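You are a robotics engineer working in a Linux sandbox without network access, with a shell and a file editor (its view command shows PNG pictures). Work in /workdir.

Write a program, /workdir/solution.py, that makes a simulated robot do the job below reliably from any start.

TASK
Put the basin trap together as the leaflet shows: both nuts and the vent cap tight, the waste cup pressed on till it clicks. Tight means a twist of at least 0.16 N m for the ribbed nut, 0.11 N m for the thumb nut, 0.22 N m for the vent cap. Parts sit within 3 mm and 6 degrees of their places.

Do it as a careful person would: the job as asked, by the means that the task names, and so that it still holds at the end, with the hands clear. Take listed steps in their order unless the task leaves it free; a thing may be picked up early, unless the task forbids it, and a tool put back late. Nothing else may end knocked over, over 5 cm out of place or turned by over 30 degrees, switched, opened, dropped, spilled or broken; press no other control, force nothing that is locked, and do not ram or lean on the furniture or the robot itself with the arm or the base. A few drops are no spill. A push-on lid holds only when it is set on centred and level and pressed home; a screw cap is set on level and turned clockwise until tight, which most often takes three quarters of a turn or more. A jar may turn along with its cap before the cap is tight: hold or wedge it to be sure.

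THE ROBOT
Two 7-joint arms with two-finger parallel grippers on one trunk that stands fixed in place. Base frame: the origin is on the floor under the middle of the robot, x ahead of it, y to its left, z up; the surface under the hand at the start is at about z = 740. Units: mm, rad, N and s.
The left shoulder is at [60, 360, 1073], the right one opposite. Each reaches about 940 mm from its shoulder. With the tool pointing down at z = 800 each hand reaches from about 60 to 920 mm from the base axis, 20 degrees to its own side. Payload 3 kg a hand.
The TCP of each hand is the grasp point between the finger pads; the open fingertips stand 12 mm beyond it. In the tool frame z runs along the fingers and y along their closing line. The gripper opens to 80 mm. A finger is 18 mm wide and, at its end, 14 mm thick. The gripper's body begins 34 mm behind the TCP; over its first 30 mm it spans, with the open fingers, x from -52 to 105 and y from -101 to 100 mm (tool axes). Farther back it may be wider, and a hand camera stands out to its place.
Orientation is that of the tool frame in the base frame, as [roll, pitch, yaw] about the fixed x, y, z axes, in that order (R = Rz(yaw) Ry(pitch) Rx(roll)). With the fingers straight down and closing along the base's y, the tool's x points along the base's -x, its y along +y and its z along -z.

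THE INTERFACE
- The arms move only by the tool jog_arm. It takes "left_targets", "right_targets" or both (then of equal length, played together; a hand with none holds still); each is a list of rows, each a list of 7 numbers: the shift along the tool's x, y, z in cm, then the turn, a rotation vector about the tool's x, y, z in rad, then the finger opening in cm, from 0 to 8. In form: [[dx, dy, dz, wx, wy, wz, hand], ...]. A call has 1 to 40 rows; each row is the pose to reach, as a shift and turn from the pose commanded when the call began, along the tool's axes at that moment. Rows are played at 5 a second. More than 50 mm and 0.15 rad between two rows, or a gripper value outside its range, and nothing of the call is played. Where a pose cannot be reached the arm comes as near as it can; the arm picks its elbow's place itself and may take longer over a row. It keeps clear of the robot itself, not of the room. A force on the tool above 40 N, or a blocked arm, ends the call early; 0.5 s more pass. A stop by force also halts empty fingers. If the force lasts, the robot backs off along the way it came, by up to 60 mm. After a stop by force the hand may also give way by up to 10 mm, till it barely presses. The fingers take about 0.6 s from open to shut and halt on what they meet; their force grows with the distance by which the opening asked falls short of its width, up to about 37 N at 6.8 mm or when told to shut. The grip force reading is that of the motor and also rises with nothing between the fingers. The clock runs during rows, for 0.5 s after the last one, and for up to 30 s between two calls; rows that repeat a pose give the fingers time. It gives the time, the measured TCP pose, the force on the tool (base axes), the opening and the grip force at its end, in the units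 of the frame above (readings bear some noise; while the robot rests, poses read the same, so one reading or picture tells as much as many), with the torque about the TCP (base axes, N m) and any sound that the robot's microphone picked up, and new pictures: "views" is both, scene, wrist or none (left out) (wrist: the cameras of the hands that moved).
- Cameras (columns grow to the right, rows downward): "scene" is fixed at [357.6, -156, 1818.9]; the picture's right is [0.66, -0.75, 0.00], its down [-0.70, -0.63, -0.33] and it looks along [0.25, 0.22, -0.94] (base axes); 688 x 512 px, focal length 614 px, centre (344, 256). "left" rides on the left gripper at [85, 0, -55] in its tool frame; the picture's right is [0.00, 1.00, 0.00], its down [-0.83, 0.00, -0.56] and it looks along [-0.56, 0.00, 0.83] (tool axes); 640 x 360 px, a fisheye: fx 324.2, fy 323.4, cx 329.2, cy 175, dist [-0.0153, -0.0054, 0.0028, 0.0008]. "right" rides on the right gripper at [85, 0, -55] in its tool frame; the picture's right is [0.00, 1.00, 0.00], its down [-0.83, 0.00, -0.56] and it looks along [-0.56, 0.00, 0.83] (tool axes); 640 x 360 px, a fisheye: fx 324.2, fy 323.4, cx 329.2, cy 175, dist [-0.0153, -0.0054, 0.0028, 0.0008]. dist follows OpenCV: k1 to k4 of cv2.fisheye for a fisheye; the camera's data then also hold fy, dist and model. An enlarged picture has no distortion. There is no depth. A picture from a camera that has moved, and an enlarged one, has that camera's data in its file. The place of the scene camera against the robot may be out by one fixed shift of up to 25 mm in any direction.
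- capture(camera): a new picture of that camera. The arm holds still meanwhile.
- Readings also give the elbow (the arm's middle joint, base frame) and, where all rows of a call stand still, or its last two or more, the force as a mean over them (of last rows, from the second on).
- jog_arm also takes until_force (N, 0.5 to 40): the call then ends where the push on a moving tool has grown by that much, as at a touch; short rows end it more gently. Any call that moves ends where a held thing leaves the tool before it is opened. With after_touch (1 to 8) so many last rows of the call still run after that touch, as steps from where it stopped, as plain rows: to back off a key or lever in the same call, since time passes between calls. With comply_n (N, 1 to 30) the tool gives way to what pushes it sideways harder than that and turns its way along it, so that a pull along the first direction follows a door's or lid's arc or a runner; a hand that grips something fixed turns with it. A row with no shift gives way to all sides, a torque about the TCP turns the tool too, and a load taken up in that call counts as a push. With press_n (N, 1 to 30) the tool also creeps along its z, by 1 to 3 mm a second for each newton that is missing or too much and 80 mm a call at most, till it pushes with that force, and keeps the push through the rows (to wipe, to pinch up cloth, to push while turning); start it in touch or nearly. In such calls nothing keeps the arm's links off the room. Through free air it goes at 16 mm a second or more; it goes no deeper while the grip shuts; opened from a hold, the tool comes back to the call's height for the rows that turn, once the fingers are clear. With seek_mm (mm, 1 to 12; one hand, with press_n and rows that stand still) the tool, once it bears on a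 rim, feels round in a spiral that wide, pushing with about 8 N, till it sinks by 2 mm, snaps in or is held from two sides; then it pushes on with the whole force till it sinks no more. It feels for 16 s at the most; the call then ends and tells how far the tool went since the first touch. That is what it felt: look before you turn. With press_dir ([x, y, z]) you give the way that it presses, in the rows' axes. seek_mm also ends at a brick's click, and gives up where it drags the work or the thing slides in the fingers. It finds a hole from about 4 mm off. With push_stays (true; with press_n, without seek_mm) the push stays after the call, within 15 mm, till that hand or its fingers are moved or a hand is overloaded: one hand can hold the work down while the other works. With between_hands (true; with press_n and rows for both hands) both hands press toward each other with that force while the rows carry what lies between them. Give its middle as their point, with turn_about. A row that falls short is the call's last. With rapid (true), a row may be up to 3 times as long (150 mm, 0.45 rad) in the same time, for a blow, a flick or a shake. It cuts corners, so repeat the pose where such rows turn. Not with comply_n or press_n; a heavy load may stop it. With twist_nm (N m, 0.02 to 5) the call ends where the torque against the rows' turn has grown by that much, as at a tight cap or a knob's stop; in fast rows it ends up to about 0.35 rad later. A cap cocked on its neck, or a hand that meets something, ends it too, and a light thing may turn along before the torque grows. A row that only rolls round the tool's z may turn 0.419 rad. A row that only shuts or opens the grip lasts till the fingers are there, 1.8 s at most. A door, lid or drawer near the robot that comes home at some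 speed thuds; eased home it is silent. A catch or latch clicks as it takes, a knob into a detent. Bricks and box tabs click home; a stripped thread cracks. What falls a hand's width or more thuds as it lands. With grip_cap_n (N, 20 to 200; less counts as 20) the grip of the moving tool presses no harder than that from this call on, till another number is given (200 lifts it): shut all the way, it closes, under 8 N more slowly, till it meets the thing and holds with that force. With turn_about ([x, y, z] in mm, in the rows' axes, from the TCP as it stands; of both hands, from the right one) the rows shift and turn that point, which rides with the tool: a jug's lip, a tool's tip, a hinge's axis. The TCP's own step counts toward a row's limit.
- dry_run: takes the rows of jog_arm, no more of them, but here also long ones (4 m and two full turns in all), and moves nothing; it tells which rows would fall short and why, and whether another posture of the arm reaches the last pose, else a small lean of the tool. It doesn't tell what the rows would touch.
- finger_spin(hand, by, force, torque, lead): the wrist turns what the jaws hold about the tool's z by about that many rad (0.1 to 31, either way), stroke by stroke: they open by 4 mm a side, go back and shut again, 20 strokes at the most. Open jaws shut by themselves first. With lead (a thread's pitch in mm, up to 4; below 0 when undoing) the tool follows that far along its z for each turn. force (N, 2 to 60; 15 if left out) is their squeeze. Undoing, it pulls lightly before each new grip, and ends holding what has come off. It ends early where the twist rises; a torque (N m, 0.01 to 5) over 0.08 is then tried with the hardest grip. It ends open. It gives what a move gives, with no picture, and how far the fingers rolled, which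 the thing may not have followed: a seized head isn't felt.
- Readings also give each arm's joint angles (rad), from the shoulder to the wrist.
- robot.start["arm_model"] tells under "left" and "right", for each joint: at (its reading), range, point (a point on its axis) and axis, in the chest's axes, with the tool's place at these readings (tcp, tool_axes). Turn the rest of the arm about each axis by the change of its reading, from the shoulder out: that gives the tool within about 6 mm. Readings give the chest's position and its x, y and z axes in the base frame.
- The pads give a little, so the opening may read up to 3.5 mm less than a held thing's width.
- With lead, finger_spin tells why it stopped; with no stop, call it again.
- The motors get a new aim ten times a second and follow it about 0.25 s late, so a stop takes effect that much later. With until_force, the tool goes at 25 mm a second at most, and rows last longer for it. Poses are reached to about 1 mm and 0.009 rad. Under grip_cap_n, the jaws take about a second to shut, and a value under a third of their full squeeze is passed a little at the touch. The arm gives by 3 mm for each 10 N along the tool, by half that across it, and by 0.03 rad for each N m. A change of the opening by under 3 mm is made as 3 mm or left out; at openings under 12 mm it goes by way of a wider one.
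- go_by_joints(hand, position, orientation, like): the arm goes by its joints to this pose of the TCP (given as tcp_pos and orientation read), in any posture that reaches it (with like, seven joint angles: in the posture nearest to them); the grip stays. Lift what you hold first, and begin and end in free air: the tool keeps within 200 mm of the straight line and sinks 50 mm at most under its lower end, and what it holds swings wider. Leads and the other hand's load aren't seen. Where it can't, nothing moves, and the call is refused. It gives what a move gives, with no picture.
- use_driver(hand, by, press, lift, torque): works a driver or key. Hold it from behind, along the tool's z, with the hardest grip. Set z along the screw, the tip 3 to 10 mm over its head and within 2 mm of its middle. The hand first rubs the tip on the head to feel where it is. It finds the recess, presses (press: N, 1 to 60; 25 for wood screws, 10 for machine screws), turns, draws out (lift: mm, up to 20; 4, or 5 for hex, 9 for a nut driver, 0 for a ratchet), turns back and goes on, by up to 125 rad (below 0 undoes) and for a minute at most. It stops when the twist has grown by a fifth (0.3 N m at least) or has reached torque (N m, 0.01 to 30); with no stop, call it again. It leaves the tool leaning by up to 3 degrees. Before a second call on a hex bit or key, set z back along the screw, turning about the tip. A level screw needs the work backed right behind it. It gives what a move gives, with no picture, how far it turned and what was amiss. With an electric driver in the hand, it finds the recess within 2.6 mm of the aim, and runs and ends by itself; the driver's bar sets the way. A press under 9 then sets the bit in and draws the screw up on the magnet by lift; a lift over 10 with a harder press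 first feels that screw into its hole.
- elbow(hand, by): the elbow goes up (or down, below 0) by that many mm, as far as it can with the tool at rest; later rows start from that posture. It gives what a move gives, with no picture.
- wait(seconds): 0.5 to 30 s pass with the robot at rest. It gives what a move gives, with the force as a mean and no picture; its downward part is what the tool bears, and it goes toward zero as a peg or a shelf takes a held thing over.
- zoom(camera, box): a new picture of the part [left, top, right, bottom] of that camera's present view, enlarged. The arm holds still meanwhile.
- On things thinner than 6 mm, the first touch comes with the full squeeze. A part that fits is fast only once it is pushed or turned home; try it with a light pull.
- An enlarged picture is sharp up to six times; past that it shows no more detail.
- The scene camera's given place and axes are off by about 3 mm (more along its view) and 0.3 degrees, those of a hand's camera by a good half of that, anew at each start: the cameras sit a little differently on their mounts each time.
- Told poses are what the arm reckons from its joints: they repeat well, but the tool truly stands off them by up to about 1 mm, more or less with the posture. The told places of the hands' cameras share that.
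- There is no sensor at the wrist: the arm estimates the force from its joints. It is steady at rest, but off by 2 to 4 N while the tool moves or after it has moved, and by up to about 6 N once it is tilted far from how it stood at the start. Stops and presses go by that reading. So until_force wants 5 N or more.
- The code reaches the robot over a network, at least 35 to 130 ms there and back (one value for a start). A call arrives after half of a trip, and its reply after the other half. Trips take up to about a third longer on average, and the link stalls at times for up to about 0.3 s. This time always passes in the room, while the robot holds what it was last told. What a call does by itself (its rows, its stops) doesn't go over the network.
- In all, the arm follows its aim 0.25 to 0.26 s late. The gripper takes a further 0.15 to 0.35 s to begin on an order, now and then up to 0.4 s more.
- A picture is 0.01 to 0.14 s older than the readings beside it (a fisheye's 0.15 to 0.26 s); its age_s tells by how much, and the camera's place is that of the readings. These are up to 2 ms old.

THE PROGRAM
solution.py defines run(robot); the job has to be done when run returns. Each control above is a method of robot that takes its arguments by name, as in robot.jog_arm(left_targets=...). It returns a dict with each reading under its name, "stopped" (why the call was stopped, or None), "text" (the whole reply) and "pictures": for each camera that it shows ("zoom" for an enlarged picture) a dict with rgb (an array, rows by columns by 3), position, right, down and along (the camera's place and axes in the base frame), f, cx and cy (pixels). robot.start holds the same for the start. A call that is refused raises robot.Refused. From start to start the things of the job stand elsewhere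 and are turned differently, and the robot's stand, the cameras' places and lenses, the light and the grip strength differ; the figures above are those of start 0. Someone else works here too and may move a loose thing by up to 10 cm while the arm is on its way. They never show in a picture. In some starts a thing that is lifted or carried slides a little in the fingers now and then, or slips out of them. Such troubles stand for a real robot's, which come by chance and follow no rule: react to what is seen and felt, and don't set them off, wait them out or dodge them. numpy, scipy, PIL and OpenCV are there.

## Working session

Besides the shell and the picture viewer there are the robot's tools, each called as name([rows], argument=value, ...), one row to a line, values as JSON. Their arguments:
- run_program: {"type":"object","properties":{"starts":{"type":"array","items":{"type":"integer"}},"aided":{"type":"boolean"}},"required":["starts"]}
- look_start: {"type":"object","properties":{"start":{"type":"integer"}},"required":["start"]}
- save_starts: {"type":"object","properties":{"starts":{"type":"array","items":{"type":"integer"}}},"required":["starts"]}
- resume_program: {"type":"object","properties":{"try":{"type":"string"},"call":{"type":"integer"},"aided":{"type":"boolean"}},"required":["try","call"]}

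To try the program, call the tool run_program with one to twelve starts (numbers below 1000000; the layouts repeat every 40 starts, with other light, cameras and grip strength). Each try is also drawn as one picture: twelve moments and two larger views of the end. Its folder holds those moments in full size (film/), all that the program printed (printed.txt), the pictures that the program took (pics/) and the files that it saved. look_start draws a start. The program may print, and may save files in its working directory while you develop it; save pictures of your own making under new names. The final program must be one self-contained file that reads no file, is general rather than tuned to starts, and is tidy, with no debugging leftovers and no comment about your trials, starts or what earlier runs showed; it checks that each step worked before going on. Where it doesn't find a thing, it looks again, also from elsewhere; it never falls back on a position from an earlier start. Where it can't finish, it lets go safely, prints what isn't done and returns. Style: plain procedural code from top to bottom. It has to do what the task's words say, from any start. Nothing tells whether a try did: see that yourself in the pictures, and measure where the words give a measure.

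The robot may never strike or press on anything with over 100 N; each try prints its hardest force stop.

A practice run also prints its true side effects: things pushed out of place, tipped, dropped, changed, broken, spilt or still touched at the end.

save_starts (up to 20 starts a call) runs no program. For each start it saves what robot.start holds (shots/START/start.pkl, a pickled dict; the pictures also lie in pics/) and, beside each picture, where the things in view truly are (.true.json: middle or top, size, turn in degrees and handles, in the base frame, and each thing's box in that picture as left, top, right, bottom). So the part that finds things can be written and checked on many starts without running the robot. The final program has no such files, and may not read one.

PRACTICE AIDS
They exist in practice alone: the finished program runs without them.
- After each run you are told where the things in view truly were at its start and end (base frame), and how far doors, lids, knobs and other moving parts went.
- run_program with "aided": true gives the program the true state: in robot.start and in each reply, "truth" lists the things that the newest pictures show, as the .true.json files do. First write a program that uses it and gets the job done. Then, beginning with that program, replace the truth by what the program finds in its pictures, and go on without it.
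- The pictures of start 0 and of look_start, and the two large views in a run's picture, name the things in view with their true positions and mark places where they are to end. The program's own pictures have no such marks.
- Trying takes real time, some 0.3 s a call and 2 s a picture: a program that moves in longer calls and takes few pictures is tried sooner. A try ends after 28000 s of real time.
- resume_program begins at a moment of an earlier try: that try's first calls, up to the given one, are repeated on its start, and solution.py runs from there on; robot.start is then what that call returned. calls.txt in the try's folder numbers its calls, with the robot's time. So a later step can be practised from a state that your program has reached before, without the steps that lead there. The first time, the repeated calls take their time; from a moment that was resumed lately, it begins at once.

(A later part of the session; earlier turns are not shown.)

run_program(starts=[41,44,52,53,54,55,56,59,98,83], aided=true)

```text
start 41: the program ran to its end; ended at 1136 s after 378 calls; force stops 0; side effects: none; picture: runs/039_start41/film.png
truly, at the start (base frame, mm): inlet pipe middle [417.0, 343.0, 782.0], turned 98.0 degrees; blue washer middle [631.0, 79.0, 761.0], turned -91.0 degrees; red ring middle [635.0, 319.0, 759.0], turned -91.0 degrees; valve seat middle [688.0, -69.0, 752.0], turned 99.0 degrees; valve float middle [497.0, -141.0, 756.0], turned 135.0 degrees; black gasket middle [632.0, 157.0, 760.0], turned -91.0 degrees; strainer middle [634.0, 242.0, 762.0], turned -91.0 degrees; drain cover middle [624.0, -471.0, 751.0], turned 79.0 degrees; ribbed nut middle [740.0, 191.0, 753.0], turned 164.0 degrees; vent cap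 middle [426.0, -264.0, 761.0], turned -51.0 degrees; waste cup middle [526.0, 279.0, 774.0], turned 92.0 degrees; thumb nut middle [472.0, -74.0, 746.0], turned 115.0 degrees; ribbed board middle [633.0, 197.0, 748.0], turned -91.0 degrees; leaflet middle [877.0, -194.0, 873.0], turned -81.0 degrees
truly, at the end (base frame, mm): inlet pipe middle [591.0, -35.0, 877.0], turned 2.0 degrees; blue washer middle [590.0, -36.0, 869.0], turned -98.0 degrees; red ring middle [591.0, -125.0, 870.0], turned -127.0 degrees; valve seat middle [590.0, -126.0, 883.0], turned 12.0 degrees; valve float middle [590.0, -126.0, 891.0], turned -176.0 degrees; black gasket middle [591.0, -36.0, 943.0], turned -109.0 degrees; strainer middle [591.0, -35.0, 951.0], turned -116.0 degrees; drain cover middle [590.0, -36.0, 969.0], turned 122.0 degrees; ribbed nut middle [590.0, -35.0, 864.0], turned 145.0 degrees; vent cap middle [590.0, -125.0, 894.0], turned -33.0 degrees; waste cup middle [591.0, -35.0, 934.0], turned 66.0 degrees; thumb nut middle [591.0, -35.0, 963.0], turned 135.0 degrees
Trouble: the blue washer is not where it should be.
Trouble: the blue washer is not where it should be.
Trouble: the blue washer is not where it should be.
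Trouble: the blue washer is not where it should be.
The trap is put together.

start 44: the program ran to its end; ended at 990 s after 312 calls; force stops 1, the hardest at 40 N; side effects: none; picture: runs/039_start44/film.png
truly, at the start (base frame, mm): inlet pipe middle [706.0, 130.0, 782.0], turned -123.0 degrees; blue washer middle [740.0, 213.0, 761.0], turned -70.0 degrees; red ring middle [659.0, 438.0, 759.0], turned -70.0 degrees; valve seat middle [611.0, -194.0, 752.0], turned 180.0 degrees; valve float middle [558.0, -59.0, 756.0], turned 3.0 degrees; black gasket middle [714.0, 286.0, 760.0], turned -70.0 degrees; strainer middle [685.0, 366.0, 762.0], turned -70.0 degrees; drain cover middle [748.0, -412.0, 751.0], turned 162.0 degrees; ribbed nut middle [491.0, -75.0, 753.0], turned 37.0 degrees; vent cap middle [684.0, -222.0, 761.0], turned 8.0 degrees; waste cup middle [503.0, 132.0, 774.0], turned -60.0 degrees; thumb nut middle [612.0, -482.0, 746.0], turned -58.0 degrees; ribbed board middle [700.0, 324.0, 748.0], turned -70.0 degrees
truly, at the end (base frame, mm): inlet pipe middle [690.0, 15.0, 877.0], turned -165.0 degrees; blue washer middle [690.0, 15.0, 869.0], turned -74.0 degrees; red ring middle [690.0, -74.0, 870.0], turned -67.0 degrees; valve seat middle [690.0, -75.0, 883.0], turned 72.0 degrees; valve float middle [690.0, -75.0, 891.0], turned 31.0 degrees; black gasket middle [691.0, 15.0, 943.0], turned -94.0 degrees; strainer middle [690.0, 14.0, 951.0], turned -99.0 degrees; drain cover middle [690.0, 14.0, 969.0], turned -163.0 degrees; ribbed nut middle [690.0, 15.0, 864.0], turned 43.0 degrees; vent cap middle [690.0, -75.0, 894.0], turned 28.0 degrees; waste cup middle [690.0, 15.0, 934.0], turned -62.0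 degrees
The trap is put together.

start 52: the program ran to its end; ended at 1022 s after 330 calls; force stops 0; side effects: none; picture: runs/039_start52/film.png
truly, at the start (base frame, mm): inlet pipe middle [521.0, -25.0, 782.0], turned 121.0 degrees; blue washer middle [653.0, 140.0, 761.0], turned -86.0 degrees; red ring middle [637.0, 379.0, 759.0], turned -86.0 degrees; valve seat middle [449.0, -80.0, 752.0], turned -162.0 degrees; valve float middle [729.0, -263.0, 756.0], turned -144.0 degrees; black gasket middle [648.0, 218.0, 760.0], turned -86.0 degrees; strainer middle [642.0, 302.0, 762.0], turned -86.0 degrees; drain cover middle [581.0, -210.0, 751.0], turned 99.0 degrees; ribbed nut middle [759.0, 428.0, 753.0], turned 140.0 degrees; vent cap middle [524.0, -392.0, 761.0], turned 100.0 degrees; waste cup middle [473.0, 148.0, 774.0], turned 28.0 degrees; thumb nut middle [731.0, -116.0, 746.0], turned 66.0 degrees; ribbed board middle [645.0, 257.0, 748.0], turned -86.0 degrees
truly, at the end (base frame, mm): inlet pipe middle [640.0, 15.0, 877.0], turned 60.0 degrees; blue washer middle [640.0, 15.0, 869.0], turned -94.0 degrees; red ring middle [641.0, -75.0, 870.0], turned -123.0 degrees; valve seat middle [641.0, -75.0, 883.0], turned -153.0 degrees; valve float middle [641.0, -75.0, 891.0], turned -134.0 degrees; black gasket middle [640.0, 15.0, 943.0], turned -105.0 degrees; strainer middle [640.0, 15.0, 951.0], turned -112.0 degrees; drain cover middle [639.0, 16.0, 969.0], turned 98.0 degrees; ribbed nut middle [640.0, 15.0, 864.0], turned 107.0 degrees; vent cap middle [640.0, -75.0, 893.0], turned 129.0 degrees; waste cup middle [640.0, 15.0, 934.0], turned 24.0 degrees; thumb nut middle [640.0, 15.0, 963.0], turned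 -46.0 degrees
Trouble: the vent cap is not where it should be.
The trap is put together.

start 53: the program ran to its end; ended at 481 s after 194 calls; force stops 1, the hardest at 40 N; side effects: none; picture: runs/039_start53/film.png
truly, at the start (base frame, mm): inlet pipe middle [586.0, 279.0, 782.0], turned 83.0 degrees; blue washer middle [812.0, 138.0, 761.0], turned -65.0 degrees; red ring middle [712.0, 356.0, 759.0], turned -65.0 degrees; valve seat middle [589.0, -119.0, 752.0], turned -178.0 degrees; valve float middle [599.0, -440.0, 756.0], turned -163.0 degrees; black gasket middle [779.0, 209.0, 760.0], turned -65.0 degrees; strainer middle [744.0, 286.0, 762.0], turned -65.0 degrees; drain cover middle [661.0, -335.0, 751.0], turned 113.0 degrees; ribbed nut middle [608.0, 9.0, 753.0], turned -63.0 degrees; vent cap middle [792.0, -250.0, 761.0], turned -106.0 degrees; waste cup middle [606.0, 418.0, 774.0], turned -146.0 degrees; thumb nut middle [698.0, -182.0, 746.0], turned -144.0 degrees; ribbed board middle [762.0, 245.0, 748.0], turned -65.0 degrees
truly, at the end (base frame, mm): inlet pipe middle [741.0, 15.0, 877.0], turned -3.0 degrees; blue washer middle [740.0, 15.0, 869.0], turned -88.0 degrees; red ring middle [741.0, -74.0, 870.0], turned -62.0 degrees; valve seat middle [589.0, -119.0, 752.0], turned -178.0 degrees; valve float middle [599.0, -440.0, 756.0], turned -163.0 degrees; black gasket middle [779.0, 209.0, 760.0], turned -65.0 degrees; strainer middle [744.0, 286.0, 762.0], turned -65.0 degrees; drain cover middle [661.0, -335.0, 751.0], turned 113.0 degrees; ribbed nut middle [740.0, 15.0, 864.0], turned -83.0 degrees; vent cap middle [792.0, -250.0, 761.0], turned -106.0 degrees; waste cup middle [606.0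, 418.0, 774.0], turned -146.0 degrees; thumb nut middle [727.0, -218.0, 746.0], turned -150.0 degrees; leaflet middle [965.0, -177.0, 873.0], turned -92.0 degrees; ribbed board middle [763.0, 245.0, 748.0], turned -65.0 degrees
Trouble: the thumb nut slipped out of the fingers.
Trouble: the thumb nut slipped out of the fingers.
Trouble: the left hand did not get through: out of reach.
Trouble: the left hand did not get through: out of reach.
Trouble: the left hand did not get through: out of reach.
Trouble: the left hand did not get through: out of reach.
Trouble: the left hand did not get through: out of reach.
Trouble: the left hand did not get through: out of reach.
Trouble: the left hand did not get through: out of reach.
Trouble: the left hand did not get through: out of reach.
Trouble: the left hand did not get through: out of reach.
Trouble: the left hand did not get through: out of reach.
Not mounted: valve seat, valve float, vent cap, waste cup, black gasket, strainer, thumb nut, drain cover

start 54: the program ran to its end; ended at 970 s after 311 calls; force stops 0; side effects: none; picture: runs/039_start54/film.png
truly, at the start (base frame, mm): inlet pipe middle [783.0, 16.0, 782.0], turned -119.0 degrees; blue washer middle [622.0, 153.0, 761.0], turned -91.0 degrees; red ring middle [625.0, 393.0, 759.0], turned -91.0 degrees; valve seat middle [682.0, -226.0, 752.0], turned -90.0 degrees; valve float middle [594.0, -218.0, 756.0], turned 57.0 degrees; black gasket middle [623.0, 231.0, 760.0], turned -91.0 degrees; strainer middle [624.0, 316.0, 762.0], turned -91.0 degrees; drain cover middle [524.0, -252.0, 751.0], turned -128.0 degrees; ribbed nut middle [512.0, 49.0, 753.0], turned -116.0 degrees; vent cap middle [756.0, -110.0, 761.0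], turned -157.0 degrees; waste cup middle [496.0, 187.0, 774.0], turned 40.0 degrees; thumb nut middle [511.0, -136.0, 746.0], turned 25.0 degrees; ribbed board middle [623.0, 271.0, 748.0], turned -91.0 degrees
truly, at the end (base frame, mm): inlet pipe middle [641.0, 15.0, 877.0], turned -86.0 degrees; blue washer middle [640.0, 15.0, 869.0], turned -89.0 degrees; red ring middle [641.0, -75.0, 870.0], turned -131.0 degrees; valve seat middle [640.0, -75.0, 883.0], turned -161.0 degrees; valve float middle [641.0, -75.0, 891.0], turned 100.0 degrees; black gasket middle [641.0, 15.0, 943.0], turned -107.0 degrees; strainer middle [642.0, 16.0, 952.0], turned -118.0 degrees; drain cover middle [641.0, 15.0, 969.0], turned -109.0 degrees; ribbed nut middle [640.0, 15.0, 864.0], turned -143.0 degrees; vent cap middle [640.0, -75.0, 893.0], turned 127.0 degrees; waste cup middle [641.0, 15.0, 934.0], turned 30.0 degrees; thumb nut middle [641.0, 15.0, 963.0], turned 60.0 degrees
The trap is put together.

start 55: the program ran to its end; ended at 1037 s after 336 calls; force stops 0; side effects: none; picture: runs/039_start55/film.png
truly, at the start (base frame, mm): inlet pipe middle [536.0, 406.0, 782.0], turned 146.0 degrees; blue washer middle [758.0, 216.0, 761.0], turned -110.0 degrees; red ring middle [840.0, 441.0, 759.0], turned -110.0 degrees; valve seat middle [738.0, -75.0, 752.0], turned -27.0 degrees; valve float middle [601.0, 7.0, 756.0], turned -18.0 degrees; black gasket middle [784.0, 289.0, 760.0], turned -110.0 degrees; strainer middle [814.0, 369.0, 762.0], turned -110.0 degrees; drain cover middle [590.0, -299.0, 751.0], turned -15.0 degrees; ribbed nut middle [561.0, 231.0, 753.0], turned 27.0 degrees; vent cap middle [506.0, 45.0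, 761.0], turned 55.0 degrees; waste cup middle [672.0, 366.0, 774.0], turned -91.0 degrees; thumb nut middle [609.0, -103.0, 746.0], turned 124.0 degrees
truly, at the end (base frame, mm): inlet pipe middle [690.0, 115.0, 877.0], turned -102.0 degrees; red ring middle [691.0, 25.0, 870.0], turned 124.0 degrees; valve seat middle [689.0, 25.0, 883.0], turned -65.0 degrees; valve float middle [689.0, 25.0, 891.0], turned 42.0 degrees; black gasket middle [690.0, 114.0, 943.0], turned 168.0 degrees; strainer middle [690.0, 114.0, 951.0], turned -136.0 degrees; drain cover middle [689.0, 114.0, 969.0], turned 15.0 degrees; ribbed nut middle [690.0, 115.0, 864.0], turned 24.0 degrees; vent cap middle [690.0, 25.0, 893.0], turned 33.0 degrees; waste cup middle [690.0, 115.0, 934.0], turned -111.0 degrees; thumb nut middle [690.0, 115.0, 963.0], turned 130.0 degrees
Trouble: the valve seat is not where it should be.
The trap is put together.

start 56: the program ran to its end; ended at 975 s after 322 calls; force stops 0; side effects: none; picture: runs/039_start56/film.png
truly, at the start (base frame, mm): inlet pipe middle [453.0, 186.0, 782.0], turned 116.0 degrees; blue washer middle [693.0, 236.0, 761.0], turned -70.0 degrees; red ring middle [609.0, 461.0, 759.0], turned -70.0 degrees; valve seat middle [398.0, -7.0, 752.0], turned 66.0 degrees; valve float middle [681.0, 121.0, 756.0], turned -127.0 degrees; black gasket middle [666.0, 309.0, 760.0], turned -70.0 degrees; strainer middle [636.0, 389.0, 762.0], turned -70.0 degrees; drain cover middle [694.0, -82.0, 751.0], turned 46.0 degrees; ribbed nut middle [646.0, 575.0, 753.0], turned 126.0 degrees; vent cap middle [415.0, -231.0, 761.0], turned -137.0 degrees; waste cup middle [474.0, 59.0, 774.0], turned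 -175.0 degrees; thumb nut middle [474.0, 282.0, 746.0], turned -155.0 degrees; ribbed board middle [652.0, 347.0, 748.0], turned -70.0 degrees
truly, at the end (base frame, mm): inlet pipe middle [590.0, 115.0, 877.0], turned -126.0 degrees; blue washer middle [590.0, 115.0, 869.0], turned -94.0 degrees; red ring middle [591.0, 25.0, 870.0], turned -109.0 degrees; valve seat middle [590.0, 25.0, 883.0], turned 80.0 degrees; valve float middle [591.0, 24.0, 891.0], turned -75.0 degrees; black gasket middle [591.0, 114.0, 943.0], turned -93.0 degrees; strainer middle [590.0, 114.0, 951.0], turned -99.0 degrees; drain cover middle [591.0, 115.0, 969.0], turned 24.0 degrees; ribbed nut middle [590.0, 115.0, 864.0], turned 80.0 degrees; vent cap middle [590.0, 25.0, 894.0], turned -107.0 degrees; waste cup middle [590.0, 115.0, 934.0], turned 144.0 degrees; thumb nut middle [590.0, 115.0, 963.0], turned 165.0 degrees
Trouble: the vent cap is not where it should be.
The trap is put together.

start 59: the program ran to its end; ended at 977 s after 310 calls; force stops 1, the hardest at 40 N; side effects: none; picture: runs/039_start59/film.png
truly, at the start (base frame, mm): inlet pipe middle [469.0, 356.0, 782.0], turned -16.0 degrees; blue washer middle [690.0, 320.0, 761.0], turned -89.0 degrees; red ring middle [683.0, 560.0, 759.0], turned -89.0 degrees; valve seat middle [494.0, 134.0, 752.0], turned 4.0 degrees; valve float middle [469.0, -187.0, 756.0], turned -13.0 degrees; black gasket middle [688.0, 398.0, 760.0], turned -89.0 degrees; strainer middle [685.0, 483.0, 762.0], turned -89.0 degrees; drain cover middle [514.0, -18.0, 751.0], turned -68.0 degrees; ribbed nut middle [581.0, 417.0, 753.0], turned -151.0 degrees; vent cap middle [573.0, -280.0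, 761.0], turned -92.0 degrees; waste cup middle [547.0, 270.0, 774.0], turned -6.0 degrees; thumb nut middle [679.0, -98.0, 746.0], turned -67.0 degrees; ribbed board middle [687.0, 438.0, 748.0], turned -89.0 degrees
truly, at the end (base frame, mm): inlet pipe middle [641.0, 165.0, 877.0], turned -107.0 degrees; blue washer middle [640.0, 165.0, 869.0], turned -93.0 degrees; red ring middle [640.0, 75.0, 870.0], turned -131.0 degrees; valve seat middle [640.0, 75.0, 883.0], turned -12.0 degrees; valve float middle [640.0, 75.0, 891.0], turned 12.0 degrees; black gasket middle [641.0, 165.0, 943.0], turned -109.0 degrees; strainer middle [641.0, 165.0, 951.0], turned -117.0 degrees; drain cover middle [640.0, 166.0, 969.0], turned -13.0 degrees; ribbed nut middle [640.0, 165.0, 864.0], turned -173.0 degrees; vent cap middle [640.0, 75.0, 893.0], turned -65.0 degrees; waste cup middle [641.0, 165.0, 934.0], turned -14.0 degrees; thumb nut middle [641.0, 165.0, 963.0], turned -107.0 degrees
The trap is put together.

start 98: the program ran to its end; ended at 1004 s after 373 calls; force stops 0; side effects: none; picture: runs/039_start98/film.png
truly, at the start (base frame, mm): inlet pipe middle [671.0, 218.0, 782.0], turned 87.0 degrees; blue washer middle [799.0, 239.0, 761.0], turned -97.0 degrees; red ring middle [830.0, 477.0, 759.0], turned -97.0 degrees; valve seat middle [781.0, -330.0, 752.0], turned -177.0 degrees; valve float middle [815.0, -139.0, 756.0], turned 96.0 degrees; black gasket middle [809.0, 316.0, 760.0], turned -97.0 degrees; strainer middle [820.0, 400.0, 762.0], turned -97.0 degrees; drain cover middle [676.0, -15.0, 751.0], turned -148.0 degrees; ribbed nut middle [554.0, -3.0, 753.0], turned 164.0 degrees; vent cap middle [697.0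, -207.0, 761.0], turned -58.0 degrees; waste cup middle [937.0, 240.0, 774.0], turned 176.0 degrees; thumb nut middle [621.0, 221.0, 746.0], turned 55.0 degrees; ribbed board middle [814.0, 356.0, 748.0], turned -97.0 degrees
truly, at the end (base frame, mm): inlet pipe middle [790.0, 115.0, 877.0], turned 86.0 degrees; blue washer middle [790.0, 115.0, 869.0], turned -160.0 degrees; red ring middle [790.0, 26.0, 870.0], turned -126.0 degrees; valve seat middle [790.0, 25.0, 883.0], turned -141.0 degrees; black gasket middle [792.0, 120.0, 946.0], turned -151.0 degrees; strainer middle [820.0, 400.0, 762.0], turned -97.0 degrees; drain cover middle [676.0, -15.0, 751.0], turned -148.0 degrees; ribbed nut middle [790.0, 115.0, 864.0], turned -179.0 degrees; vent cap middle [790.0, 25.0, 894.0], turned -34.0 degrees; waste cup middle [790.0, 115.0, 934.0], turned 43.0 degrees; thumb nut middle [621.0, 221.0, 746.0], turned 55.0 degrees
Trouble: the black gasket is not where it should be.
Trouble: the black gasket is not where it should be.
Trouble: the black gasket is not where it should be.
Trouble: the black gasket is not where it should be.
Trouble: the black gasket is not where it should be.
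Trouble: the black gasket is not where it should be.
Trouble: the black gasket is not where it should be.
Trouble: the black gasket is not where it should be.
Not mounted: black gasket, strainer, thumb nut, drain cover

start 83: the program ran to its end; ended at 1095 s after 351 calls; force stops 0; side effects: none; picture: runs/039_start83/film.png
truly, at the start (base frame, mm): inlet pipe middle [504.0, 311.0, 782.0], turned -123.0 degrees; blue washer middle [618.0, 93.0, 761.0], turned -92.0 degrees; red ring middle [626.0, 333.0, 759.0], turned -92.0 degrees; valve seat middle [478.0, -484.0, 752.0], turned 76.0 degrees; valve float middle [527.0, -445.0, 756.0], turned -44.0 degrees; black gasket middle [620.0, 171.0, 760.0], turned -92.0 degrees; strainer middle [623.0, 256.0, 762.0], turned -92.0 degrees; drain cover middle [568.0, -333.0, 751.0], turned 180.0 degrees; ribbed nut middle [464.0, 1.0, 753.0], turned -99.0 degrees; vent cap middle [408.0, -362.0, 761.0], turned -9.0 degrees; waste cup middle [402.0, 132.0, 774.0], turned 110.0 degrees; thumb nut middle [662.0, -104.0, 746.0], turned 111.0 degrees; ribbed board middle [622.0, 211.0, 748.0], turned -92.0 degrees; leaflet middle [807.0, -164.0, 873.0], turned -93.0 degrees
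truly, at the end (base frame, mm): inlet pipe middle [590.0, -36.0, 877.0], turned -152.0 degrees; blue washer middle [590.0, -35.0, 869.0], turned -96.0 degrees; red ring middle [591.0, -125.0, 870.0], turned -130.0 degrees; valve seat middle [590.0, -124.0, 883.0], turned 116.0 degrees; valve float middle [591.0, -124.0, 891.0], turned -10.0 degrees; black gasket middle [590.0, -36.0, 943.0], turned -108.0 degrees; strainer middle [590.0, -36.0, 952.0], turned -118.0 degrees; drain cover middle [591.0, -36.0, 969.0], turned -151.0 degrees; ribbed nut middle [590.0, -35.0, 864.0], turned -116.0 degrees; vent cap middle [590.0, -125.0, 893.0], turned 14.0 degrees; waste cup middle [590.0, -36.0, 934.0], turned 107.0 degrees; thumb nut middle [590.0, -36.0, 963.0], turned 37.0 degrees
Trouble: the thumb nut slipped out of the fingers.
The trap is put together.
```

```bash
cd /workdir; grep -h YAW runs/039*/log.txt | cut -c1-100 | head -30;  for s in 44 53 59; do echo "=== $s"; grep -B4 -A3 -i "force.*above\|40 N\|blocked" runs/039_start$s/log.txt | cut -c1-330 | head -30; done
```

```text
=== 44
[175 t455] == mount cap
[177 t460]   FIT 34 aim_at cap [ 683.04 -221.07  739.87] d(tool) [ 2.2 -0.5  0.1] tilt [-0.2  0.1] up 0 share 0.98 sup 43 col 0.91  true [684.0, -222.0, 761.0] tilt 0
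[178 t462] take<fetch  r [ 683.5 -222.1  799.1] w 60.1 F [ 0.  -0.8  2.8]  
[179 t464] take<fetch  r [ 684.1 -221.8  774.6] w 60.1 F [ 1.2 -0.2  3.3] {'until_force': 8} 
[180 t465] take<fetch  r [ 684.3 -222.6  775. ] w 45.4 F [-0.1  0.   2. ]  ['stopped in row 4 (right hand): the force on the tool passed its limit at 40 N (the readings are from after the stop); the commanded pose is now the measured one']
[181 t466] take<fetch  r [ 683.1 -222.   799.2] w 45.0 F [-0.1  0.8 -0.5]  
[184 t471]   FIT 35 check_load cap [690.66 -72.55 946.3 ] d(tool) [ 0.  -1.2  0.9] tilt [-0.  0.] up 0 share 0.98 sup 27 col 0.94  true [691.0, -74.0, 968.0] tilt 0
[185 t471]   FIT 36 set_on seat [689.52 -74.49 871.69] d(tool) [ 1.8 -0.1 -1. ] tilt [-0.1  0. ] up 0 share 0.75 sup 21 col 0.70  true [690.0, -75.0, 883.0] tilt 0
=== 53
[73 t182] == bring thumb
[76 t195]   FIT 17 aim_at thumb [ 709.71 -207.97  741.68] d(tool) [1.9 1.8 2.9] tilt [-17.3   0.3] up 0 share 0.63 sup 8 col 0.81 
[77 t197] take<bring  r [ 704.1 -211.6  775.8] w 38.7 F [-0.1  1.6  1.2]  
[78 t198] take<bring  r [ 704.9 -212.   761.4] w 38.7 F [-0.4  1.7  1.5] {'until_force': 8} 
[79 t199] take<bring  r [ 704.8 -212.3  763.3] w 21.6 F [-0.1  1.   3.8]  ['stopped in row 3 (right hand): the force on the tool passed its limit at 40 N (the readings are from after the stop); the commanded pose is now the measured one']
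[80 t201] take<bring  r [ 705.1 -212.4  785.6] w 0.0 F [-0.3  0.8  0.6]  
[80 t201] !! TROUBLE in bring the thumb nut slipped out of the fingers
[80 t201] !! TROUBLE in make_handy the thumb nut slipped out of the fingers
=== 59
[102 t237] set_on<mount  l [641.1 165.3 889.7] w 50.5 F [-1.5 -1.3  0.9] {'until_force': 6} ['TOUCH']
[103 t246] spin<set_on finger_spin l [640.4 165.8 888.2] w 64.6 F [-1.  -1.3  1.1] {'by': 3, 'torque': 0.3, 'lead': 3} ['fingers rolled: 3.002', 'strokes: 2']
[104 t248] let_go<set_on  l [640.3 165.8 888.2] w 77.5 F [-1.  -1.4  1.2]  
[105 t249] let_go<set_on  l [640.1 166.4 922.5] w 77.5 F [-1.  -1.8  0.8]  
[109 t261] screw_tight<finish  l [641.2 164.9 886.3] w 65.7 F [-1.1 -0.8  0.6] {'until_force': 5} ['stopped in row 18 (left hand): the force on the tool passed its limit at 40 N (the readings are from after the stop); the commanded pose is now the measured one']
[110 t263] screw_tight<finish  l [641.1 164.9 886.2] w 50.2 F [-1.4 -0.6  0.7]  
[111 t329] spin<screw_tight finger_spin l [640.2 165.9 885.9] w 64.6 F [0.7 0.4 1.1] {'by': 20, 'torque': 0.3} ['fingers rolled: 14.87', 'strokes: 7', 'stopped: the twist at the wrist rose to the torque asked for']
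[112 t330] screw_tight<finish  l [640.2 165.9 885.9] w 64.6 F [0.6 0.4 1.1]  
```

```bash
cd /workdir; sed -n '14,75p' runs/039_start53/log.txt | cut -c1-250; echo ...; grep -A25 "== mount seat" runs/039_start53/log.txt | head -40 | cut -c1-280
```

```text
[41 t108] raise_elbow<travel elbow r [735.3 -74.3 939.9] w 80.1 F [-0.2  0.   0.8] {'by': 200} ['right hand out of reach, approached as far as the arm can: row 1']
[42 t108]   FIT 6 calibrate vent [739.38 -77.04 884.82] d(tool) [-5.8 -1.4  0.2] tilt [0.  0.2] up 0 share 0.94 sup 37  
[42 t108]   -> [-0.05  1.57 -0.32]
[45 t117] raise_elbow<park elbow r [ 349.7 -428.2 1123.2] w 80.1 F [-0.5  0.7  0.3] {'by': 200} ['right hand out of reach, approached as far as the arm can: row 1']
[46 t118] go_by_joints<park go_by_joints r [ 350.4 -429.9 1123.6] w 80.1 F [-1.3  1.2  0.4]  
[48 t125]   FIT 7 measure_necks inlet [739.06  15.93 864.86] d(tool) [-2.3  3.5  0.1] tilt [-0.1 -0.2] up 0 share 0.94 sup 45  
[51 t130] raise_elbow<travel elbow l [734.  -73.1 930.7] w 80.1 F [ 1.  -0.1  0.5] {'by': 200} ['left hand out of reach, approached as far as the arm can: row 1']
[52 t130]   FIT 8 measure_necks vent [739.4  -74.62 885.4 ] d(tool) [-2.5  4.  -0.4] tilt [-0.  -0.1] up 0 share 0.98 sup 42  
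[56 t145]   FIT 9 measure_necks inlet [739.34  14.46 864.32] d(tool) [ 1.3 -0.7  0.7] tilt [ 0.2 -0. ] up 0 share 0.93 sup 45  
[56 t145] == bring thumb
[58 t157] raise_elbow<travel elbow r [ 697.6 -184.9  782.1] w 38.7 F [-0.7  1.6  1. ] {'by': 200} ['right hand out of reach, approached as far as the arm can: row 1']
[59 t157]   FIT 10 aim_at thumb [ 697.06 -181.14  738.96] d(tool) [0.7 2.7 0.8] tilt [-27.6   0.2] up 0 share 0.98 sup 43 col 0.89  true [698.0, -182.0, 746.0] tilt 0
[60 t159] take<bring  r [ 693.6 -185.   770.6] w 38.7 F [-0.5  1.6  2.3]  
[61 t160] take<bring  r [ 694.9 -185.8  756.9] w 38.7 F [-0.3  1.5  2.8] {'until_force': 8} 
[62 t162] take<bring  r [ 693.7 -185.8  756.9] w 23.5 F [-0.2  1.7  2.3]  
[63 t163] take<bring  r [ 694.1 -185.3  782. ] w 23.5 F [-1.1  0.2  1.9]  
[64 t165] travel<put_down  r [ 694.3 -185.5  887.3] w 0.0 F [-0.3  2.2  2.2]  ['stopped in row 4 (right hand): the held thing left the tool; the commanded pose is now the measured one']
[64 t165] !! TROUBLE in bring the thumb nut slipped out of the fingers
[64 t165] !! TROUBLE in make_handy the thumb nut slipped out of the fingers
[64 t165] == search thumb
[71 t176]   -> pipe[587, 283, 740]0.72 washer[814, 142, 757]0.73 nut[609, 13, 740]0.71 ring[712, 357, 757]0.75 seat[589, -118, 740]0.89 float[598, -438, 740]0.95 cap[793, -248, 740]0.94 gasket[781, 209, 757]0.57 strainer[744, 289, 757]0.85 thumb[714,
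[73 t182]   FIT 11 examine thumb [ 711.42 -209.1   757.38] d(tool) [ 4.9  0.  -5. ] tilt [-0.1  0.1] up 180 share 0.75 sup 17 col 0.80 
[73 t182]   FIT 12 examine thumb [ 711.14 -208.91  756.58] d(tool) [ 4.8  0.4 -4.2] tilt [-3.3 -2.7] up 176 share 0.80 sup 14 col 0.81 
[73 t182]   FIT 13 examine thumb [ 711.4  -209.15  745.04] d(tool) [ 4.9  0.  -5. ] tilt [ 0.1 -0.1] up 0 share 0.67 sup 10 col 0.81 
[73 t182]   FIT 14 examine thumb [ 712.09 -208.67  744.19] d(tool) [ 4.1 -0.3 -4.2] tilt [2.9 3.7] up 5 share 0.78 sup 16 col 0.80 
[73 t182]   FIT 15 examine thumb [ 705.73 -203.77  741.4 ] d(tool) [-1.6 -0.1 10.8] tilt [-10.3 -52.8] up 70 share 0.55 sup -12 col 0.89 
[73 t182]   FIT 16 examine thumb [ 714.55 -207.67  749.09] d(tool) [3.7 0.8 3.1] tilt [27.3 47.7] up 106 share 0.42 sup -12 col 0.82 
[73 t182]   -> (array([ 711.42, -209.1 ,  744.98]), array([-0., -0.,  1.]))
[73 t182] == bring thumb
[76 t195]   FIT 17 aim_at thumb [ 709.71 -207.97  741.68] d(tool) [1.9 1.8 2.9] tilt [-17.3   0.3] up 0 share 0.63 sup 8 col 0.81 
[77 t197] take<bring  r [ 704.1 -211.6  775.8] w 38.7 F [-0.1  1.6  1.2]  
[78 t198] take<bring  r [ 704.9 -212.   761.4] w 38.7 F [-0.4  1.7  1.5] {'until_force': 8} 
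[79 t199] take<bring  r [ 704.8 -212.3  763.3] w 21.6 F [-0.1  1.   3.8]  ['stopped in row 3 (right hand): the force on the tool passed its limit at 40 N (the readings are from after the stop); the commanded pose is now the measured one']
[80 t201] take<bring  r [ 705.1 -212.4  785.6] w 0.0 F [-0.3  0.8  0.6]  
[80 t201] !! TROUBLE in bring the thumb nut slipped out of the fingers
[80 t201] !! TROUBLE in make_handy the thumb nut slipped out of the fingers
[80 t201] == search thumb
[87 t213]   -> pipe[586, 282, 740]0.67 washer[814, 141, 757]0.72 nut[609, 12, 740]0.70 ring[713, 356, 757]0.68 seat[590, -118, 740]0.88 float[598, -438, 740]0.95 cap[792, -248, 740]0.96 gasket[781, 210, 757]0.56 strainer[744, 288, 757]0.86 thumb[727,
[89 t219]   FIT 18 examine thumb [ 723.83 -219.76  756.86] d(tool) [ 4.9  0.6 -4.5] tilt [0.1 0.2] up 180 share 0.77 sup 18 col 0.79  true [727.0, -218.0, 746.0] tilt 180
[89 t219]   FIT 19 examine thumb [ 723.67 -219.46  755.91] d(tool) [ 4.7  0.9 -3.5] tilt [-3.3 -2.6] up 176 share 0.81 sup 12 col 0.81  true [727.0, -218.0, 746.0] tilt 180
[89 t219]   FIT 20 examine thumb [ 724.09 -219.43  743.63] d(tool) [ 4.4  0.6 -3.6] tilt [-0.1 -0.2] up 0 share 0.79 sup 12 col 0.80  true [727.0, -218.0, 746.0] tilt 180
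[89 t219]   FIT 21 examine thumb [ 724.43 -219.24  743.75] d(tool) [ 4.1  0.4 -3.8] tilt [3.5 1.9] up 4 share 0.82 sup 13 col 0.80  true [727.0, -218.0, 746.0] tilt 180
[89 t219]   FIT 22 examine thumb [ 717.44 -219.28  745.09] d(tool) [ 2.4 -2.3  7.1] tilt [-30.2 -44.3] up 69 share 0.40 sup -23 col 0.88  true [727.0, -218.0, 746.0] tilt 180
[89 t219]   FIT 23 examine thumb [ 728.86 -219.08  750.06] d(tool) [ 2.8 -1.4  2.1] tilt [30.2 44.4] up 111 share 0.42 sup -20 col 0.89  true [727.0, -218.0, 746.0] tilt 180
[89 t219]   -> (array([ 723.83, -219.76,  744.46]), array([-0., -0.,  1.]))
[89 t219] == mount pipe
[93 t233]   FIT 24 aim_at pipe [585.94 279.06 739.19] d(tool) [-0.7 -0.6  0.8] tilt [-0.2 -0.1] up 0 share 0.99 sup 99 col 0.96  true [586.0, 279.0, 782.0] tilt 0
[94 t235] take<fetch  l [585.6 278.7 843.5] w 46.0 F [ 0.4 -1.   1.6]  
[95 t237] take<fetch  l [585.9 279.3 813.7] w 46.0 F [ 0.3 -1.4  2.7] {'until_force': 8} 
[96 t238] take<fetch  l [585.7 279.7 815.1] w 31.0 F [ 1.  -2.2  4.2]  
[97 t240] take<fetch  l [585.6 279.4 839.1] w 31.0 F [ 1.2 -0.2 -0.5]  
[99 t244]   FIT 25 check_load pipe [737.36  15.47 904.5 ] d(tool) [-0.2 -0.   0.7] tilt [0.5 0.1] up 0 share 0.96 sup 66 col 0.98  true [738.0, 15.0, 948.0] tilt 0
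[100 t244]   FIT 26 set_on inlet [739.22  15.71 865.34] d(tool) [-0.3  0.1 -0.3] tilt [0.1 0.1] up 0 share 0.87 sup 29  
[101 t247] set_on<mount  l [738.1  15.3 944.2] w 31.0 F [ 1.9 -0.4  1.6]  
[102 t249] set_on<mount  l [739.1  15.5 910. ] w 31.0 F [ 1.2 -0.4  5.5] {'until_force': 6} 
[103 t251] let_go<set_on  l [738.9  15.2 909.5] w 44.0 F [ 2.3 -1.3  0.6]  
[104 t253] let_go<set_on  l [738.8  15.3 944.4] w 44.0 F [ 2.4 -1.6 -1.1]  
[104 t253] == in_place left pipe
[107 t256]   FIT 27 in_place pipe [738.37  14.83 834.18] d(tool) [-0.8 -1.   0.3] tilt [ 0.3 -0.1] up 0 share 0.96 sup 60 col 0.98  true [739.0, 15.0, 877.0] tilt 0
[107 t256]   -> True
[107 t256] == mount washer
[109 t261]   FIT 28 aim_at washer [811.59 138.04 756.4 ] d(tool) [ 0.4 -0.1  0.6] tilt [-0.2 -0.2] up 0 share 0.99 sup 74 col 0.82  true [812.0, 138.0, 761.0] tilt 0
...
[174 t463] == mount seat
[176 t465] park<travel  l [729.2 -63.7 936.4] w 79.9 F [ 1.1 -0.6 -0.2]  ['left hand out of reach, approached as far as the arm can: row 1 (row 1: joint 4 at its end (1 is at the shoulder); short by 16.0 mm and 0.017 rad)']
[176 t465] !! TROUBLE in mount the left hand did not get through: out of reach
[176 t465] == mount seat
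[178 t467] park<travel  l [728.8 -61.2 947.6] w 79.9 F [ 1.4 -0.8  0.7]  ['left hand out of reach, approached as far as the arm can: row 1 (row 1: joint 4 at its end (1 is at the shoulder); short by 22.0 mm and 0.052 rad)']
[178 t467] !! TROUBLE in mount the left hand did not get through: out of reach
[178 t467] == mount seat
[180 t469] park<travel  l [727.3 -60.1 955.3] w 79.9 F [ 2.1 -1.3  0.8]  ['left hand out of reach, approached as far as the arm can: row 1 (row 1: joint 4 at its end (1 is at the shoulder); short by 23.0 mm and 0.052 rad)']
[180 t469] !! TROUBLE in mount the left hand did not get through: out of reach
[180 t469] == mount seat
[182 t470] park<travel  l [727.1 -58.1 963.5] w 79.9 F [ 1.7 -1.8  0.9]  ['left hand out of reach, approached as far as the arm can: row 1 (row 1: joint 4 at its end (1 is at the shoulder); short by 23.0 mm and 0.035 rad)']
[182 t470] !! TROUBLE in mount the left hand did not get through: out of reach
[182 t470] == mount seat
[184 t472] park<travel  l [726.3 -55.6 969.7] w 79.9 F [ 2.  -2.4  0.8]  ['left hand out of reach, approached as far as the arm can: row 1 (row 1: joint 4 at its end (1 is at the shoulder); short by 22.0 mm and 0.052 rad)']
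[184 t472] !! TROUBLE in mount the left hand did not get through: out of reach
[184 t472] == mount seat
[186 t474] park<travel  l [725.4 -54.5 976.4] w 79.9 F [ 1.8 -3.2  0.6]  ['left hand out of reach, approached as far as the arm can: row 1 (row 1: joint 4 at its end (1 is at the shoulder); short by 22.0 mm and 0.052 rad)']
[186 t474] !! TROUBLE in mount the left hand did not get through: out of reach
[186 t474] == mount seat
[188 t476] park<travel  l [724.6 -52.8 983.5] w 79.9 F [ 1.6 -2.5  0. ]  ['left hand out of reach, approached as far as the arm can: row 1 (row 1: joint 4 at its end (1 is at the shoulder); short by 22.0 mm and 0.052 rad)']
[188 t476] !! TROUBLE in mount the left hand did not get through: out of reach
[188 t476] == mount seat
[190 t478] park<travel  l [723.6 -50.6 989.8] w 79.9 F [ 0.5 -2.7  0.6]  ['left hand out of reach, approached as far as the arm can: row 1 (row 1: joint 4 at its end (1 is at the shoulder); short by 22.0 mm and 0.052 rad)']
[190 t478] !! TROUBLE in mount the left hand did not get through: out of reach
[191 t479] park<persist  l [723.6 -50.8 994.7] w 79.9 F [ 1.  -1.8  0.5]  
[192 t479] park<persist  l [722.6 -48.7 995.8] w 79.9 F [ 1.8 -2.1  0.5]  ['left hand out of reach, approached as far as the arm can: row 1 (row 1: joint 4 at its end (1 is at the shoulder); short by 23.0 mm and 0.052 rad)']
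[193 t480] park<persist  l [ 722.6  -48.8 1000.6] w 79.9 F [ 1.1 -0.6 -0.9]  
[194 t481] park<persist  l [ 721.5  -47.2 1002. ] w 79.9 F [ 0.9 -1.  -0.4]  ['left hand out of reach, approached as far as the arm can: row 1 (row 1: joint 4 at its end (1 is at the shoulder); short by 23.0 mm and 0.052 rad)']
[194 t481] END mounted 4 real 458 s cpu 48 s
```

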